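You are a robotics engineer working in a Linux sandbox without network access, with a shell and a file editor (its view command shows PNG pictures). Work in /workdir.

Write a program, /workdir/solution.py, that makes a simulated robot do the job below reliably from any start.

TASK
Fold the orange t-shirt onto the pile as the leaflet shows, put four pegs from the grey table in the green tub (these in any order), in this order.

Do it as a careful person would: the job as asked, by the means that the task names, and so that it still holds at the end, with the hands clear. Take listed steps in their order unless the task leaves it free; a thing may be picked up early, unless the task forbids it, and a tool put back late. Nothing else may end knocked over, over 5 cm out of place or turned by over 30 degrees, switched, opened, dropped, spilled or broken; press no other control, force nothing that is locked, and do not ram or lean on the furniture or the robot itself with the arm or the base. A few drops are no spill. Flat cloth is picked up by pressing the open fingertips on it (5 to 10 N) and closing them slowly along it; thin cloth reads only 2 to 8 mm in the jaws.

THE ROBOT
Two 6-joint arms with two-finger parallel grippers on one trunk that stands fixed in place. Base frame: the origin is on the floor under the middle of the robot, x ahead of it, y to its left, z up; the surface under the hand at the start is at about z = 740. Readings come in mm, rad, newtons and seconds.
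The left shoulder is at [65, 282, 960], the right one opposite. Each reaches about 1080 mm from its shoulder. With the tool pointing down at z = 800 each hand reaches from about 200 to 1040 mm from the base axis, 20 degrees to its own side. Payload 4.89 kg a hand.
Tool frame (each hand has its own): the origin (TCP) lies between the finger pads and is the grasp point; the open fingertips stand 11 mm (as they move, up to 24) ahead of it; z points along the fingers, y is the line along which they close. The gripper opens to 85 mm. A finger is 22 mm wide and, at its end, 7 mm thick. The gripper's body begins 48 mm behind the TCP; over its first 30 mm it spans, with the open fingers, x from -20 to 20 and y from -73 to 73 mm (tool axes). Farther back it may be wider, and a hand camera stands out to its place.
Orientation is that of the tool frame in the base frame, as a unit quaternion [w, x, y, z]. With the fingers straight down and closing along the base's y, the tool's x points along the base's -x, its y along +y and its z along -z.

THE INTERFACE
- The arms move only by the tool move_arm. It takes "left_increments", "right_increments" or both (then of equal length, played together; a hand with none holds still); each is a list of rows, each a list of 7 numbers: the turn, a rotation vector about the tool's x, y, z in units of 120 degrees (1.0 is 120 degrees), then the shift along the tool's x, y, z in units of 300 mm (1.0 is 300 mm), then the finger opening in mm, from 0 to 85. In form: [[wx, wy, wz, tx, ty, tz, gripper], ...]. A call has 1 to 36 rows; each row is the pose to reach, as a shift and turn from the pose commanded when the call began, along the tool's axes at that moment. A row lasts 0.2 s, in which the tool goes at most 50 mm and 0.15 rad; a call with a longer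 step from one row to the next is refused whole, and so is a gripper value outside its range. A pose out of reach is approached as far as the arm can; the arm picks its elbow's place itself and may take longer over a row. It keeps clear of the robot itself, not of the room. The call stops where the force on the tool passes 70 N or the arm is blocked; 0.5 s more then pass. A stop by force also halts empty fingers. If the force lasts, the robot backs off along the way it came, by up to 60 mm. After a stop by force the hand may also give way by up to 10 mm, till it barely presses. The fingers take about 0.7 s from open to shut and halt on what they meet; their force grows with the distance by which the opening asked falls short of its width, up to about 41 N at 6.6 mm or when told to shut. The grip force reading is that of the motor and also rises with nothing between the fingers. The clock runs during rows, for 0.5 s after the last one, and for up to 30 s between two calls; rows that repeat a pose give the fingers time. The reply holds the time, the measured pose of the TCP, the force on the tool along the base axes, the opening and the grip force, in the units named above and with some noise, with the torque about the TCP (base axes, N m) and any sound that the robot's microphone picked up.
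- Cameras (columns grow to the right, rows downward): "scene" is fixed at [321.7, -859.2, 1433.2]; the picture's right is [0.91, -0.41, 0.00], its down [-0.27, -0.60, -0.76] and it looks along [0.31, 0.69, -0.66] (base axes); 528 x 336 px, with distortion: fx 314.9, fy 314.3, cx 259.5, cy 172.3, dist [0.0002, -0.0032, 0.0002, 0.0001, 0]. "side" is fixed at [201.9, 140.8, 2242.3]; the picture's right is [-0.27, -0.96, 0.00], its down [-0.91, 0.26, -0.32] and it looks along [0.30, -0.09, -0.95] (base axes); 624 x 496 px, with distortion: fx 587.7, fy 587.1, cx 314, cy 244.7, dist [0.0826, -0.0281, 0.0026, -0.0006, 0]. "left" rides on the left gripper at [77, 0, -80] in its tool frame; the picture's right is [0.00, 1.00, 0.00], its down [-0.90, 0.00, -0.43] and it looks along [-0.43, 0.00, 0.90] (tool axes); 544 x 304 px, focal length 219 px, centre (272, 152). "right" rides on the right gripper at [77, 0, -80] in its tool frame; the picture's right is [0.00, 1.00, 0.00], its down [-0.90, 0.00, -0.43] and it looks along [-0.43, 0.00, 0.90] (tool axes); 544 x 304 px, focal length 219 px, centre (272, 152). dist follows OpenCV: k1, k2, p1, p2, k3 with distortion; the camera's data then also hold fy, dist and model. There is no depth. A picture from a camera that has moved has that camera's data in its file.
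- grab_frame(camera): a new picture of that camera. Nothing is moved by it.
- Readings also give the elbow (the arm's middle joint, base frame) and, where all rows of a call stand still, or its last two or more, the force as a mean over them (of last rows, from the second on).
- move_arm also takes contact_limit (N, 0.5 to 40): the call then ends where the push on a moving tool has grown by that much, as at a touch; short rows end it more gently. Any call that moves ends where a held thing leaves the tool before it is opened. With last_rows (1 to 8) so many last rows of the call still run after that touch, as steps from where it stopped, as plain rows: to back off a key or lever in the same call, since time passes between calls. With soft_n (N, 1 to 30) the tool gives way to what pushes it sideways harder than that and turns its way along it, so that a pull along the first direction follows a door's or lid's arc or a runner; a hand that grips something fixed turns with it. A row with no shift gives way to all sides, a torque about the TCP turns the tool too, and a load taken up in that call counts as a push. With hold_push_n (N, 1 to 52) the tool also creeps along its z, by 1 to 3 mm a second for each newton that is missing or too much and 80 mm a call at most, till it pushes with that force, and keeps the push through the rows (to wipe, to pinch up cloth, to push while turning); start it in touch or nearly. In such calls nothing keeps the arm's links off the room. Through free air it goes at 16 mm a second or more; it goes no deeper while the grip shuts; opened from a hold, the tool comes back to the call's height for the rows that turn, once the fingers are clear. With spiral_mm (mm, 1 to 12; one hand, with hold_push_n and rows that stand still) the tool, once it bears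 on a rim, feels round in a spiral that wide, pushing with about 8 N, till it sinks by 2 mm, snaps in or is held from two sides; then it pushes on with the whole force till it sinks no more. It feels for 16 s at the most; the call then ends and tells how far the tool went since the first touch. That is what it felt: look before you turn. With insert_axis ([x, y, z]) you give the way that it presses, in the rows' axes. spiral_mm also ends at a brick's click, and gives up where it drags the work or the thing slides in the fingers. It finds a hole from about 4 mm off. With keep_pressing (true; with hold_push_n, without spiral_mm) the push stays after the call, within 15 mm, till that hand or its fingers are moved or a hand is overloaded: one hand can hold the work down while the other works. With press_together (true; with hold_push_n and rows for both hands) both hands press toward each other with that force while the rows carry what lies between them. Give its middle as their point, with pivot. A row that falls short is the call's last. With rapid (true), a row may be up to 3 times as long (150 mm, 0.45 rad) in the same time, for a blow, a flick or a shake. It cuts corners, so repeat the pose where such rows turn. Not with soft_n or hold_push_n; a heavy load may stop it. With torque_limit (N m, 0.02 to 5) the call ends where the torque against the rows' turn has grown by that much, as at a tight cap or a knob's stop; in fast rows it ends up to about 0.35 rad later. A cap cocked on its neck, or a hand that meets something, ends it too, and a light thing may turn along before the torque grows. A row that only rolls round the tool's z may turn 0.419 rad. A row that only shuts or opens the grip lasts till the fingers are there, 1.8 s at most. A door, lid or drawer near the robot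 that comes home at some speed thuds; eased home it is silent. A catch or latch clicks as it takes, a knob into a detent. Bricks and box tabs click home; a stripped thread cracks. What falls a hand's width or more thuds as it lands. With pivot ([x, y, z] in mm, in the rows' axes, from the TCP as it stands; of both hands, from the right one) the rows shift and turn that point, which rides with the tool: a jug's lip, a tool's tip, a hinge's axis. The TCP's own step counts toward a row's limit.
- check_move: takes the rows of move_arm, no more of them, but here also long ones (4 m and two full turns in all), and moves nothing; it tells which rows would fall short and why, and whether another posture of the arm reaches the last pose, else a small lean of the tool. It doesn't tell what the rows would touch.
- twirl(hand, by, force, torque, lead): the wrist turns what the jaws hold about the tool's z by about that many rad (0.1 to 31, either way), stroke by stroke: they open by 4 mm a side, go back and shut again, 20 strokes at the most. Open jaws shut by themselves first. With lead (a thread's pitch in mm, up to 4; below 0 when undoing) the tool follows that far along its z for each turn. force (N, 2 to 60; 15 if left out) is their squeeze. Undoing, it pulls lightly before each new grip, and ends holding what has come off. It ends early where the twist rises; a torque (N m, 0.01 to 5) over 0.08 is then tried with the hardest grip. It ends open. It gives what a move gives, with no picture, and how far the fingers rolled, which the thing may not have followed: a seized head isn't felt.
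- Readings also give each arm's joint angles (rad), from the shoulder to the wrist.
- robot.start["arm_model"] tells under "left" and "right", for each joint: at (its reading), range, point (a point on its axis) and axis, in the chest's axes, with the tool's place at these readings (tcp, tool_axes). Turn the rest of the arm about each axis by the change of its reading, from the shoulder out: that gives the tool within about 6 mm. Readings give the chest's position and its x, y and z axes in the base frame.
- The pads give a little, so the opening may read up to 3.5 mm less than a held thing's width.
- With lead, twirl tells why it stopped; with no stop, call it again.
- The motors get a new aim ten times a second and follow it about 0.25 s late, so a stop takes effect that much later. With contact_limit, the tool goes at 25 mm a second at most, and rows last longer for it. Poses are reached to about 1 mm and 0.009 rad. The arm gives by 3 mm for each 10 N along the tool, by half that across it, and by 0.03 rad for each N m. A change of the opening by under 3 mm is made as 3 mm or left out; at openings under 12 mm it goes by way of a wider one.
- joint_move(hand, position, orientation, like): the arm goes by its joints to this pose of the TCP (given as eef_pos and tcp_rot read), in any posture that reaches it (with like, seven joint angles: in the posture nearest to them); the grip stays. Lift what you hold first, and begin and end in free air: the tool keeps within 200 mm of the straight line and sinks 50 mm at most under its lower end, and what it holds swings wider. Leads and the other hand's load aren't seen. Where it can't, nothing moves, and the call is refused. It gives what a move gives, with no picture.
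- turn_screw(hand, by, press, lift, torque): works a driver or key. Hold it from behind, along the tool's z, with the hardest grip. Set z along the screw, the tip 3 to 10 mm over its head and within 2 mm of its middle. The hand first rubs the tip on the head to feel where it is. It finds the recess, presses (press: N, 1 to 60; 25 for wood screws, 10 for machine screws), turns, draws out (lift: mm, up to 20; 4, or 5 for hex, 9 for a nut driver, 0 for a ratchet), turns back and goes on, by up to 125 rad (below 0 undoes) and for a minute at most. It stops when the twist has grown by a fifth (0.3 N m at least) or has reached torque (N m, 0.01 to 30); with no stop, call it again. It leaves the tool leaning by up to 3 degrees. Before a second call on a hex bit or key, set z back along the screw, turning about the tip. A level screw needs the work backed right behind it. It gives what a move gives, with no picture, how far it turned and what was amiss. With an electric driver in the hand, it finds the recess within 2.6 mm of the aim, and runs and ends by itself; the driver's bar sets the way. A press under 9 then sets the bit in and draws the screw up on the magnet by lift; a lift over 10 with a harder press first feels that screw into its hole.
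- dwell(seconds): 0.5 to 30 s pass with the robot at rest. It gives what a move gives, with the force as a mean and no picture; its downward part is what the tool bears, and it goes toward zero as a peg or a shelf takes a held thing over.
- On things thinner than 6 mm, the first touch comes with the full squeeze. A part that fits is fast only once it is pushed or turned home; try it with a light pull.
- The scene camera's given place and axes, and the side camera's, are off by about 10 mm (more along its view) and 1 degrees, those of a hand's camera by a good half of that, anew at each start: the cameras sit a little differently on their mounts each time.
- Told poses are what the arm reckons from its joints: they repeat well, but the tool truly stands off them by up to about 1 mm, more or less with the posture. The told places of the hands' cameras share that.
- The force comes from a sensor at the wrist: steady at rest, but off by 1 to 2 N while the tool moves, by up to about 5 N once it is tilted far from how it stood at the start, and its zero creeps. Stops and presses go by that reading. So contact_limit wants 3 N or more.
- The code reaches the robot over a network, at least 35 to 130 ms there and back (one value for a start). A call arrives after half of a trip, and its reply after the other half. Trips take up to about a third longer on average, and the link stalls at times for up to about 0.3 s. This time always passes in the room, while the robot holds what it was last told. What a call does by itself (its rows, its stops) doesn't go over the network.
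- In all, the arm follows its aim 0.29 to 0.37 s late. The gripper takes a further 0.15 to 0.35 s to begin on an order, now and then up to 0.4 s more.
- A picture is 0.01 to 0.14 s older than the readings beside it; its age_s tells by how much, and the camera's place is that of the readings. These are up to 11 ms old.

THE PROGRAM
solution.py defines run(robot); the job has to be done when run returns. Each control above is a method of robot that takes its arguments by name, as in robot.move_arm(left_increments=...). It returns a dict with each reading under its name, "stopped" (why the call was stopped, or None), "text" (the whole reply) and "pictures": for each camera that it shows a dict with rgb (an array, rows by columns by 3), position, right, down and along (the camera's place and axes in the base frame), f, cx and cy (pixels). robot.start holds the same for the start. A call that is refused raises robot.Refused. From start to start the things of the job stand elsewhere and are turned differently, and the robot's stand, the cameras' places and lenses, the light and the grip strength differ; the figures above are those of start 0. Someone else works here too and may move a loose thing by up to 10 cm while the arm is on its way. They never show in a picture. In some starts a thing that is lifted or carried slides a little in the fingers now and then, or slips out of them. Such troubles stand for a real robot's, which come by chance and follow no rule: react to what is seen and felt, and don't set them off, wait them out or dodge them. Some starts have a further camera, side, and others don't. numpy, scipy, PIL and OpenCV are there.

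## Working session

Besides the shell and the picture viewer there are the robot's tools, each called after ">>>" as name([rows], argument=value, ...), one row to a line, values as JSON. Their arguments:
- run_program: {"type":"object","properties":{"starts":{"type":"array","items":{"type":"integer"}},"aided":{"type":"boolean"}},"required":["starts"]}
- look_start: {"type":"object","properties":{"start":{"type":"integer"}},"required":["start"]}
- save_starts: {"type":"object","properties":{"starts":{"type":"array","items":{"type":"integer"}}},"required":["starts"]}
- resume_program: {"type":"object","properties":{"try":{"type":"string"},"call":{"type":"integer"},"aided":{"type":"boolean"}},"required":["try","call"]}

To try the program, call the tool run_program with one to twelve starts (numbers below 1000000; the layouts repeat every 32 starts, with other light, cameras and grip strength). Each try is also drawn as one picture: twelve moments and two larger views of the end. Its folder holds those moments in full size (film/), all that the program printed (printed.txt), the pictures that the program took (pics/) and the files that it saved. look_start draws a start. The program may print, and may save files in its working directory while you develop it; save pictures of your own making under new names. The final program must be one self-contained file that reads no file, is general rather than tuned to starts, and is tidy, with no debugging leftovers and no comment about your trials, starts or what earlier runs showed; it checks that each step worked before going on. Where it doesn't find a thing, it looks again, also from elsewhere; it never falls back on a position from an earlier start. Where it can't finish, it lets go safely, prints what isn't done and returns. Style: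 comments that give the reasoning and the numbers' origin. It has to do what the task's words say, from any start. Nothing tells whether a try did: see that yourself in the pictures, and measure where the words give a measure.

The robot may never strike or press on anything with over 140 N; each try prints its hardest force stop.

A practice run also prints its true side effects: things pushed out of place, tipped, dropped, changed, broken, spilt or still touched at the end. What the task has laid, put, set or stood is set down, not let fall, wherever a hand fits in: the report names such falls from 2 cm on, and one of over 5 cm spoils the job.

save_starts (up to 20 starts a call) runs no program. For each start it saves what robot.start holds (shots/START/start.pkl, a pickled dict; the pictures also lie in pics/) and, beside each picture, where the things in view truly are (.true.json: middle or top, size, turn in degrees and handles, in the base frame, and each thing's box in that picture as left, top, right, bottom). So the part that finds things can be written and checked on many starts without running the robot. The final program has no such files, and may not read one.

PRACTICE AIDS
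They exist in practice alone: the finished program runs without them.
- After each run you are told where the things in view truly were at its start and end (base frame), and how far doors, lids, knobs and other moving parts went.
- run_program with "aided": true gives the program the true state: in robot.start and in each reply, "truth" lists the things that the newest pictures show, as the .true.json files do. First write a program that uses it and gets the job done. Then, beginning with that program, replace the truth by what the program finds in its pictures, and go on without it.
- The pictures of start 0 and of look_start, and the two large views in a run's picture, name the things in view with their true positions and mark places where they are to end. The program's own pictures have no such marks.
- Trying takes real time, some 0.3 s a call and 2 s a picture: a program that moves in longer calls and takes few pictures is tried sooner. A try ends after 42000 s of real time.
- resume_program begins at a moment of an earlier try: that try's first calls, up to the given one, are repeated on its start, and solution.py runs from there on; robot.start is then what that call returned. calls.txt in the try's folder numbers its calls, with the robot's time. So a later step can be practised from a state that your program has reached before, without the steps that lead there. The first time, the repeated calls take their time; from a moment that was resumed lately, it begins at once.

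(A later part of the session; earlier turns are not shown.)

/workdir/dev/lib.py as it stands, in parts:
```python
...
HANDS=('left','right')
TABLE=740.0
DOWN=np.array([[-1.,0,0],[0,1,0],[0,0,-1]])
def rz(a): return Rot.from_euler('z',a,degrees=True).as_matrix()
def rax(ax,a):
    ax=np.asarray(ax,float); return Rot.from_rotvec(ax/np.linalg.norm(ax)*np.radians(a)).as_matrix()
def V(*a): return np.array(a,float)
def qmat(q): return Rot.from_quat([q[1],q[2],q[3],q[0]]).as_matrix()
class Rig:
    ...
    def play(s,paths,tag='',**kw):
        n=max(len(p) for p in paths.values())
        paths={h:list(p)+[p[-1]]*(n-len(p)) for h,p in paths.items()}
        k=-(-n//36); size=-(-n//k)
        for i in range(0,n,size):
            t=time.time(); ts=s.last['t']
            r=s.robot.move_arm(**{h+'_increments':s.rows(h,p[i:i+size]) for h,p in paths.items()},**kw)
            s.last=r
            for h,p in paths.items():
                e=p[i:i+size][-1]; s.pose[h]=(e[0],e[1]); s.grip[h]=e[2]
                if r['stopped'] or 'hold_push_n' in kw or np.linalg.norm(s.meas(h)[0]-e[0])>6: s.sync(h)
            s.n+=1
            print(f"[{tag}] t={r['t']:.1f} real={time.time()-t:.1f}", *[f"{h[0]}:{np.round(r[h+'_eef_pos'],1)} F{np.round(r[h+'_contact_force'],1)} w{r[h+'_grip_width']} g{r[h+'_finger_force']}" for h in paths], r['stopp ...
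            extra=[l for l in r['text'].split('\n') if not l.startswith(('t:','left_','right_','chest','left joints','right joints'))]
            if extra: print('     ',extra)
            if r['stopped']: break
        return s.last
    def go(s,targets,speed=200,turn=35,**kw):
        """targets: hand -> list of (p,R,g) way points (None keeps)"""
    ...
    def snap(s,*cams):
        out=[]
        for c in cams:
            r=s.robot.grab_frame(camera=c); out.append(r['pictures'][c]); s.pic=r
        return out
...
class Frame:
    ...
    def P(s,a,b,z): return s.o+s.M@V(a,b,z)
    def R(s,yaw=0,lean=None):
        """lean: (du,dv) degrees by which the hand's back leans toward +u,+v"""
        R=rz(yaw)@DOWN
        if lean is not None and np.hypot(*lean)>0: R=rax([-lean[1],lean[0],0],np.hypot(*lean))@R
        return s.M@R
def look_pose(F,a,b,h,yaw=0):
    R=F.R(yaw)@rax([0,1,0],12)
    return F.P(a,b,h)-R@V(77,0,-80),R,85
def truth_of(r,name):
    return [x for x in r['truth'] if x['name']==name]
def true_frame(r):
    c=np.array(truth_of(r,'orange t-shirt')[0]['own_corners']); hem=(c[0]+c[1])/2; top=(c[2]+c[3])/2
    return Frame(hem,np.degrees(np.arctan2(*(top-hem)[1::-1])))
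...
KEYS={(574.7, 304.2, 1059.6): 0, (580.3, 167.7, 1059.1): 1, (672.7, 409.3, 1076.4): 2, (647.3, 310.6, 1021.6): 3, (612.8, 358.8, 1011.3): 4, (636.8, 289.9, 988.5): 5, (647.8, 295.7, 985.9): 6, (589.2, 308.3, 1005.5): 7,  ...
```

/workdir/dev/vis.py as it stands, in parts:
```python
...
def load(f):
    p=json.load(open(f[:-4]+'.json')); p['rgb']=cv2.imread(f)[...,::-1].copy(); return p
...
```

View /tmp/a.png

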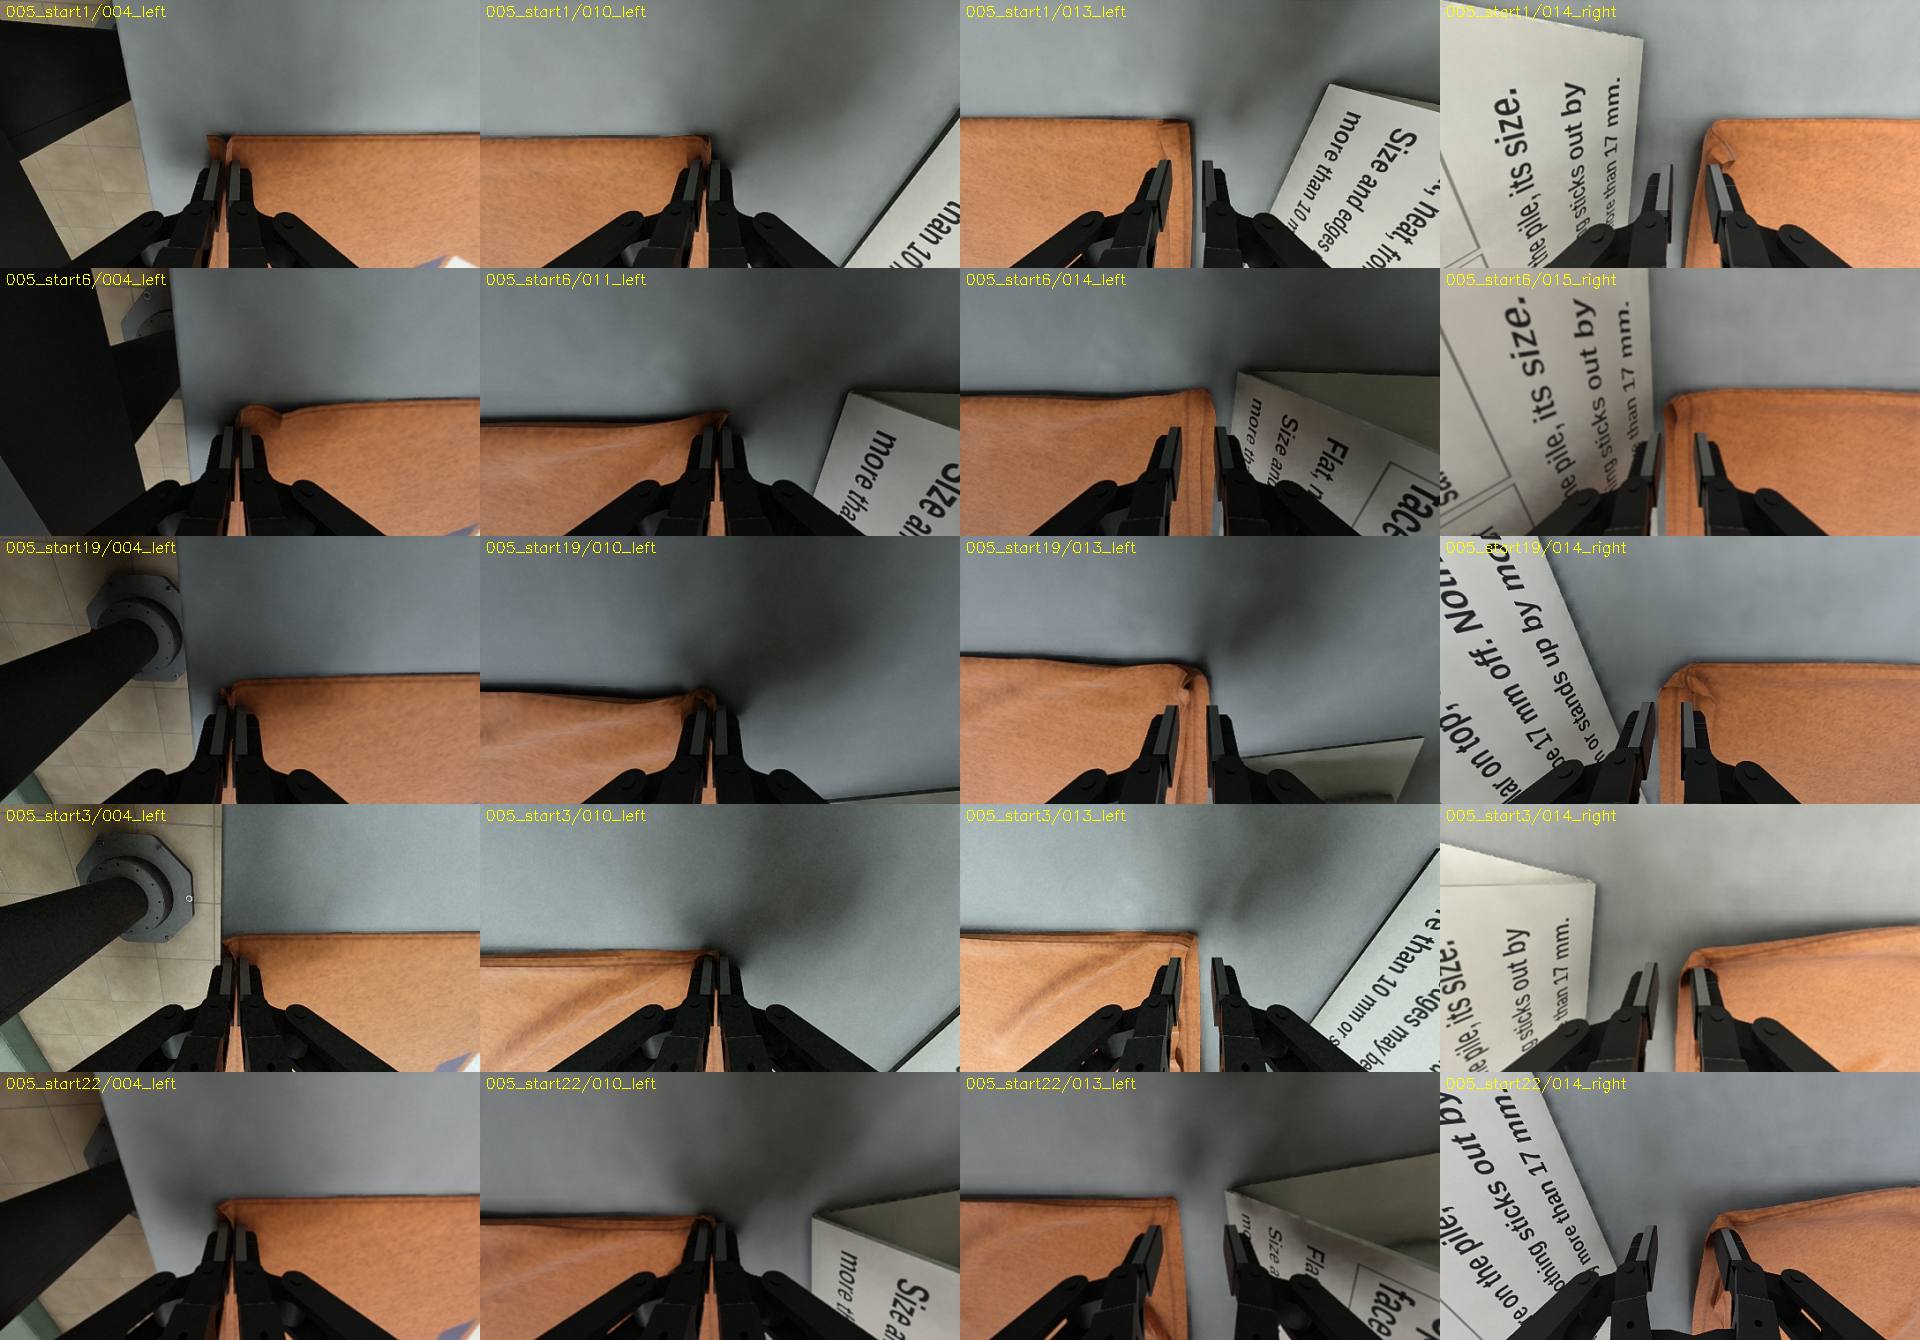

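```bash
cd /workdir; cat > dev/kin.py <<'E'
UP=V(0,0,1)
def arm_points(h,p,R):
    """analytic posture; returns (spare reach, capsules)"""
    s=1 if h=='left' else -1; base=V(60,420*s,960); z=R[:,2]; W=p-242*z; d=W-base
    r=np.hypot(d[0],d[1]); q=np.arctan2(d[1],d[0])+s*np.arcsin(min(1,134/r))
    e=V(np.cos(q),np.sin(q),0); n=V(-e[1],e[0],0); a5=np.cross(z,n); a5/=np.linalg.norm(a5); n=n*s
    w2=W-100*a5; x,y=(w2-base)@e,w2[2]-base[2]; L=np.hypot(x,y); spare=817-L; L=min(L,816.9)
    t=np.arctan2(y,x)+np.arccos(np.clip((425**2+L*L-392**2)/(2*425*L),-1,1)); el=base+425*(e*np.cos(t)+UP*np.sin(t)); w1=w2+127*n
    caps=[(base-138*n,el-138*n,56),(el-150*n,el-20*n,60),(el-7*n,w1,42),(w1+15*n,w2,44),(w2-15*a5,W,44),(W-15*z,p-100*z,44),
          (p-65*z-45*R[:,1],p-65*z+45*R[:,1],26),(p-80*z,p-85*z+77*R[:,0],24),(p-60*z,p+10*z,18)]
    return spare,caps
def clearance(A,B):
    t=np.linspace(0,1,12)[:,None]
    f=lambda C:(np.vstack([a+(b-a)*t for a,b,_ in C]),np.repeat([r for *_,r in C],len(t)))
    (P,r),(Q,s)=f(A),f(B)
    return (np.linalg.norm(P[:,None]-Q[None],axis=2)-r[:,None]-s[None]).min()
E
cat > dev/truth.py <<'E'
import json,glob
def truth(i):
    th={}
    for f in glob.glob(f'/workdir/shots/{i}/pics/*.true.json'):
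        for t in json.load(open(f))['things']:
            if 'top' not in t: th[(t['name'],tuple(t['centre']))]=t
    return {'truth':list(th.values())}
E
cat dev/lib.py dev/kin.py dev/truth.py > /tmp/t.py; cat >> /tmp/t.py <<'E'
print(arm_points('right',V(850,-136,1140),DOWN)[0], arm_points('right',V(844.4,-135.6,1099.2),DOWN)[0])
for i in range(32):
    F=true_frame(truth(i)); out=[]
    for s in (1,-1):
        far,near=('left','right') if s>0 else ('right','left')
        sp=[];cl=[]
        for t in np.linspace(0,1,9):
            th=np.pi*t; R=F.R(0,(0,-s*45*t))
            a=arm_points(far,F.P(380,s*(88+54*np.cos(th)),26+50*np.sin(th)),R); b=arm_points(near,F.P(90,s*(88+140*np.cos(th)),26+115*np.sin(th)),R)
            sp.append((a[0],b[0])); cl.append(clearance(a[1],b[1]))
        out.append((np.min(sp,0).round().tolist(),round(min(cl)),int(np.argmin(cl))))
    print(i,F.o[:2].round(),out)
E
python3 /tmp/t.py
```

```text
-25.102847138753418 -0.8123623245662657
0 [416. -45.] [([-31.0, 180.0], 66, 0), ([19.0, 101.0], 27, 1)]
1 [ 290. -142.] [([-8.0, 334.0], 102, 0), ([180.0, 74.0], 33, 0)]
2 [282.  -2.] [([94.0, 211.0], 75, 0), ([97.0, 206.0], 73, 0)]
3 [413.  -7.] [([-3.0, 151.0], 59, 1), ([-5.0, 133.0], 35, 1)]
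4 [440. -42.] [([-46.0, 164.0], 60, 0), ([-4.0, 89.0], 19, 1)]
5 [458. -42.] [([-61.0, 153.0], 54, 0), ([-18.0, 78.0], 14, 1)]
6 [232. -56.] [([95.0, 282.0], 89, 0), ([165.0, 176.0], 44, 0)]
7 [440. -42.] [([-46.0, 164.0], 60, 0), ([-4.0, 89.0], 19, 1)]
8 [372. -16.] [([23.0, 181.0], 71, 1), ([33.0, 148.0], 44, 1)]
9 [440.   8.] [([-15.0, 123.0], 48, 1), ([-35.0, 130.0], 31, 1)]
10 [440. -42.] [([-46.0, 164.0], 60, 0), ([-4.0, 89.0], 19, 1)]
11 [ 240. -242.] [([-57.0, 448.0], 109, 0), ([281.0, -3.0], 6, 0)]
12 [390.   8.] [([25.0, 151.0], 61, 1), ([3.0, 159.0], 45, 1)]
13 [340.   8.] [([64.0, 176.0], 73, 1), ([40.0, 186.0], 58, 1)]
14 [420. -22.] [([-11.0, 163.0], 71, 1), ([-5.0, 115.0], 19, 1)]
15 [456. -10.] [([-44.0, 126.0], 40, 0), ([-33.0, 107.0], 30, 1)]
16 [447.  73.] [([18.0, 65.0], 33, 1), ([-86.0, 175.0], 37, 0)]
17 [390. -42.] [([-7.0, 193.0], 74, 1), ([36.0, 117.0], 32, 1)]
18 [440.   8.] [([-15.0, 123.0], 48, 1), ([-35.0, 130.0], 31, 1)]
19 [372.  18.] [([45.0, 150.0], 60, 1), ([11.0, 179.0], 54, 1)]
20 [373.  53.] [([67.0, 120.0], 54, 1), ([-16.0, 206.0], 59, 1)]
21 [505.  34.] [([-55.0, 62.0], 22, 0), ([-102.0, 109.0], 15, 0)]
22 [400.  -6.] [([-2.0, 153.0], 44, 1), ([15.0, 147.0], 57, 1)]
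23 [490.  58.] [([-28.0, 52.0], 22, 1), ([-107.0, 136.0], 23, 0)]
24 [480. 136.] [([17.0, -12.0], -11, 1), ([-143.0, 208.0], 60, 1)]
25 [288. 100.] [([160.0, 113.0], 49, 0), ([16.0, 296.0], 100, 2)]
26 [425. -35.] [([-34.0, 165.0], 56, 0), ([7.0, 105.0], 31, 1)]
27 [391.  34.] [([41.0, 127.0], 54, 1), ([-16.0, 180.0], 50, 1)]
28 [390.  58.] [([56.0, 107.0], 47, 1), ([-32.0, 201.0], 57, 0)]
29 [340. -42.] [([30.0, 220.0], 86, 1), ([75.0, 143.0], 46, 1)]
30 [410.  16.] [([13.0, 133.0], 53, 1), ([-17.0, 154.0], 41, 1)]
31 [459. -45.] [([-59.0, 157.0], 63, 0), ([-19.0, 74.0], 6, 1)]
```

```bash
cd /workdir; cat dev/kin.py >> dev/lib.py; sed -i 's/^            print(f"\[{tag}\]/            if tag.startswith("pinch") or r["stopped"] or "out of reach" in r["text"]: print(f"[{tag}]/; s/if extra: print(.     .,extra)/if extra: print("   ",str(extra)[:150])/' dev/lib.py
cat > dev/e4.py <<'E'
PV={1:(24,-5,3),2:(28,-4,3),3:(32,2,0),4:(33,5,0),5:(24,-6,0),6:(20,-4,4)}
VAR={1:(1,'two'),2:(2,'two'),6:(3,'two'),8:(4,'two'),13:(5,'two'),19:(6,'two'),29:(1,'sleeve'),17:(2,'sleeve'),22:(3,'sleeve'),25:(1,'corner'),20:(2,'corner'),27:(4,'corner')}
def hand_R(h,out,lean=0,back=0):
    """closing along out (unit, horizontal); hand's back leans toward out by lean"""
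    y=np.array(out,float); x=np.cross(y,-UP)
    want=V(-1,0.6 if h=='left' else -0.6,0)
    if x@want<0: x,y=-x,-y
    R=np.stack([x,y,-UP],1)
    return rax(np.cross(UP,out),lean)@R
def reach(h,tip,R):
    for k in range(0,40,2):
        Q=rax([0,-1,0],k)@R if k else R
        if arm_points(h,tip-24*Q[:,2],Q)[0]>8: break
    return tip-24*Q[:,2],Q
def edge_pinch(g,spots,pv):
    """spots: hand -> (point on the edge, outward direction)"""
    inner,outer,tilt=pv; w=inner-outer; way={}; shut={}
    for h,(e,out) in spots.items():
        c=e-out*(inner+outer)/2; c[2]=TABLE; R=hand_R(h,out,tilt)
        way[h]=[(*reach(h,c+UP*z,R),w) for z in (50,9,1)]
    g.go(way,speed=230,turn=40,tag='approach')
    for h,(e,out) in spots.items():
        p,R=g.pose[h]
        shut[h]=[(p,R,w)]*2+[(p-out*(w-x)/2,R,x) for x in np.linspace(w,0,7)[1:]]+[(p-out*w/2,R,0)]*2
    return g.play(shut,hold_push_n=7,tag='pinch')
def release(g,outs,w=36):
    way={}
    for h,out in outs.items():
        p,R=g.pose[h]; y=R[:,1]*np.sign(R[:,1]@out); lift=max(0,-y[2])*w/2
        q=p+y*w/2+UP*2*lift
        way[h]=[(p+(q-p)*f,R,w) for f in (.1,.3,.6,1)]+[(q-R[:,2]*d+out*d*.3,R,w) for d in (12,30,55,85)]
    g.play(way,tag='release')
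def look(g,F,a,h=480):
    g.go({'left':(F.P(200,330,300),F.R(0),85),'right':(F.P(200,-330,300),F.R(0),85)},speed=240,turn=40)
    g.go({'left':look_pose(F,a,0,h)},speed=240,turn=40,tag='look'); g.snap('left')
    t=truth_of(g.pic,'orange t-shirt')[0]; print('top',t['top_z']); 
    g.go({'left':(F.P(200,330,300),F.R(0),85)},speed=240,turn=40)
    return t
def run(robot):
    g=Rig(robot); F=true_frame(robot.start); P=F.P
    k=KEYS[tuple(robot.start['left_eef_pos'])]; pv,mode=VAR[k]; pv=PV[pv]; print(k,pv,mode); inner=pv[0]
    b=153; S={'left':1,'right':-1}
    edge_pinch(g,{h:(P(0,S[h]*b,0),-F.u) for h in HANDS},pv)
    R0={h:hand_R(h,-F.u) for h in HANDS}
    def at(h,a,z,t=0): return (*reach(h,P(a,S[h]*b,z),rax(F.v,t)@R0[h]),0)
    e=425-inner
    g.go({h:[at(h,130,130),at(h,260,310),at(h,250,440),at(h,-20,440),at(h,200,210),at(h,e-40,35,15),at(h,e,6,20)] for h in HANDS},speed=240,tag='flip')
    release(g,{h:F.u for h in HANDS}); g.snap('left','right')
    t=look(g,F,130); c=np.array(t['own_corners']); n=np.array(t['neck']); d=(c[0]+c[1])/2-n
    G=Frame(n,np.degrees(np.arctan2(d[1],d[0]))); P=G.P; print('length',np.hypot(d[0],d[1]))
    if t['lies_open']<.9: return
    loc=lambda p:G.M.T@(p-G.o)
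    for s in (1,-1):
        tips=[loc(p) for p in c[2:]]; tip=max(tips,key=lambda p:p[1]*s); tip[2]=0
        hb=max(loc(p)[1]*s for p in c[:2])
        d=V(.485,.875*s,0); cu=V(.875,-.485*s,0)
        sl=(tip+cu*13,d); co=(V(385,s*hb,0),V(0,s,0))
        own,other=('left','right') if s>0 else ('right','left')
        moves={'two':[{own:co,other:sl}],'sleeve':[{own:sl},{own:co}],'corner':[{own:co},{own:sl}]}[mode]
        for m in moves:
            g.go({h:(P(*e[:2],200),hand_R(h,G.M@o),40) if False else (*reach(h,P(*e[:2],120),hand_R(h,G.M@o)),40) for h,(e,o) in m.items()},speed=240,turn=40)
            edge_pinch(g,{h:(P(*e),G.M@o) for h,(e,o) in m.items()},pv)
            way={}; outs={}
            for h,(e,o) in m.items():
                x=e-o*inner; bi=x[1]*s; be=198-bi; cb=(bi+be)/2; r=(bi-be)/2; R=hand_R(h,G.M@o); way[h]=[]
                ang=np.degrees(np.arctan2(o[0],abs(o[1]))); o2=G.M@V(o[0],-o[1],0); outs[h]=o2
                for f in np.linspace(0,1,11)[1:]:
                    th=np.pi*f; Q=rax(np.cross(UP,o2),40*f)@rz(s*2*ang*f)@R
                    way[h].append((*reach(h,P(x[0],s*(cb+r*np.cos(th)),2+.8*r*np.sin(th)+11*f),Q),0))
            g.go(way,speed=200,turn=42,tag='fold'); g.snap(*m,'side')
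            release(g,outs)
            g.go({h:(g.pose[h][0]+UP*100,None,None) for h in m},speed=240)
            look(g,G,130,420)
E
cat dev/lib.py dev/e4.py > solution.py
cat > dev/dry.py <<'E'
"""kinematic dry run: checks row limits, reach and clearance"""
import sys,pickle,io,contextlib; sys.path.insert(0,'/workdir'); sys.path.insert(0,'/workdir/dev')
import numpy as np
from scipy.spatial.transform import Rotation as Rot
import solution as S, lib
from truth import truth
class Fake:
    def __init__(s,i):
        s.start=pickle.load(open(f'/workdir/shots/{i}/start.pkl','rb')); s.start['truth']=truth(i)['truth']; s.r=dict(s.start); s.n=0; s.worst=(999,0); s.sp=(999,0); s.rows=0
        t=[dict(x) for x in s.start['truth']]; F=lib.true_frame(s.start)
        for x in t:
            if x['name']=='orange t-shirt': x['own_corners']=[F.P(428,166,2),F.P(428,-166,2),F.P(83,-253,2),F.P(83,253,2)]; x['neck']=F.P(-5,0,2)
        s.r['truth']=t
    def move_arm(s,left_increments=None,right_increments=None,**kw):
        s.n+=1; paths={}
        for h,rows in (('left',left_increments),('right',right_increments)):
            p0,R0=np.array(s.r[h+'_eef_pos']),lib.qmat(s.r[h+'_tcp_rot']); paths[h]=[(p0,R0)]
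            for r in rows or []:
                p=p0+R0@np.array(r[3:6])*300; R=R0@Rot.from_rotvec(np.array(r[:3])*np.radians(120)).as_matrix()
                assert np.linalg.norm(p-paths[h][-1][0])<=50.01 and Rot.from_matrix(R.T@paths[h][-1][1]).magnitude()<=.1501,(s.n,h,'step')
                paths[h].append((p,R))
            if rows:
                assert len(rows)<=36
                q=Rot.from_matrix(R).as_quat(); s.r[h+'_eef_pos']=list(p); s.r[h+'_tcp_rot']=[q[3],*q[:3]]; s.r[h+'_grip_width']=max(3,r[6])
        n=max(map(len,paths.values())); s.rows+=n+1.5
        for k in range(n):
            a,b=[lib.arm_points(h,*paths[h][min(k,len(paths[h])-1)]) for h in lib.HANDS]
            s.worst=min(s.worst,(round(lib.clearance(a[1],b[1])),s.n)); s.sp=min(s.sp,(round(min(a[0],b[0])),s.n))
        return dict(s.r)
    def grab_frame(s,camera): return dict(s.r)
for i in map(int,sys.argv[1:]):
    f=Fake(i)
    with contextlib.redirect_stdout(io.StringIO()): S.run(f)
    print(i,'calls',f.n,'time',round(f.rows*.2),'clear',f.worst,'spare',f.sp)
E
python3 dev/dry.py 1 2 6 8 13 19 29 17 22 25 20 27
```

```text
1 calls 25 time 61 clear (7, 17) spare (-90, 13)
2 calls 25 time 60 clear (50, 8) spare (17, 13)
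6 calls 25 time 59 clear (38, 17) spare (16, 13)
8 calls 25 time 59 clear (18, 17) spare (-46, 13)
13 calls 25 time 61 clear (31, 17) spare (-33, 22)
19 calls 25 time 62 clear (29, 17) spare (-64, 22)
29 calls 43 time 93 clear (-46, 13) spare (-48, 22)
17 calls 43 time 92 clear (-44, 13) spare (-79, 22)
22 calls 43 time 92 clear (-42, 13) spare (-66, 22)
25 calls 43 time 93 clear (-42, 22) spare (-65, 31)
20 calls 43 time 92 clear (-41, 22) spare (-78, 31)
27 calls 43 time 92 clear (-39, 22) spare (-73, 31)
```

```bash
cd /workdir; python3 - <<'E'
s=open('dev/e4.py').read()
s=s.replace("F.P(200,330,300)","V(480,480,1040)").replace("F.P(200,-330,300)","V(480,-480,1040)")
s=s.replace("[(q-R[:,2]*d+out*d*.3,R,w) for d in (12,30,55,85)]","[(*reach(h,q+24*R[:,2]+UP*d+out*min(d,25),rax(np.cross(UP,out),-d*.22)@R),w) for d in (8,18,30,45,60,75,90)]")
s=s.replace("g.play(way,tag='release')","g.go(way,speed=240,turn=42,tag='release')")
s=s.replace("g.go({h:(g.pose[h][0]+UP*100,None,None) for h in m},speed=240)","g.go({h:(g.pose[h][0]+V(-50,0,60),hand_R(h,outs[h]),None) for h in m},speed=240,turn=42)")
s=s.replace("V(385,s*hb,0)","V(375,s*hb,0)")
open('dev/e4.py','w').write(s)
E
cat dev/lib.py dev/e4.py > solution.py; python3 dev/dry.py 1 2 6 8 13 19 29 17 22 25 20 27
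```

```text
1 calls 25 time 72 clear (2, 17) spare (7, 12)
2 calls 25 time 68 clear (47, 17) spare (109, 12)
6 calls 25 time 69 clear (33, 17) spare (114, 12)
8 calls 25 time 68 clear (16, 17) spare (42, 12)
13 calls 25 time 68 clear (30, 17) spare (53, 21)
19 calls 25 time 69 clear (27, 17) spare (20, 21)
29 calls 43 time 107 clear (154, 12) spare (43, 21)
17 calls 43 time 106 clear (172, 12) spare (8, 21)
22 calls 43 time 106 clear (188, 12) spare (16, 21)
25 calls 43 time 101 clear (88, 39) spare (29, 30)
20 calls 43 time 102 clear (132, 39) spare (1, 30)
27 calls 43 time 104 clear (157, 39) spare (4, 30)
```

```bash
cd /workdir; sed -i "s/VAR={1:(1,'two')/VAR={28:(1,'two')/" dev/e4.py; cat dev/lib.py dev/e4.py > solution.py; python3 dev/dry.py 28
```

```text
28 calls 25 time 67 clear (19, 8) spare (1, 4)
```

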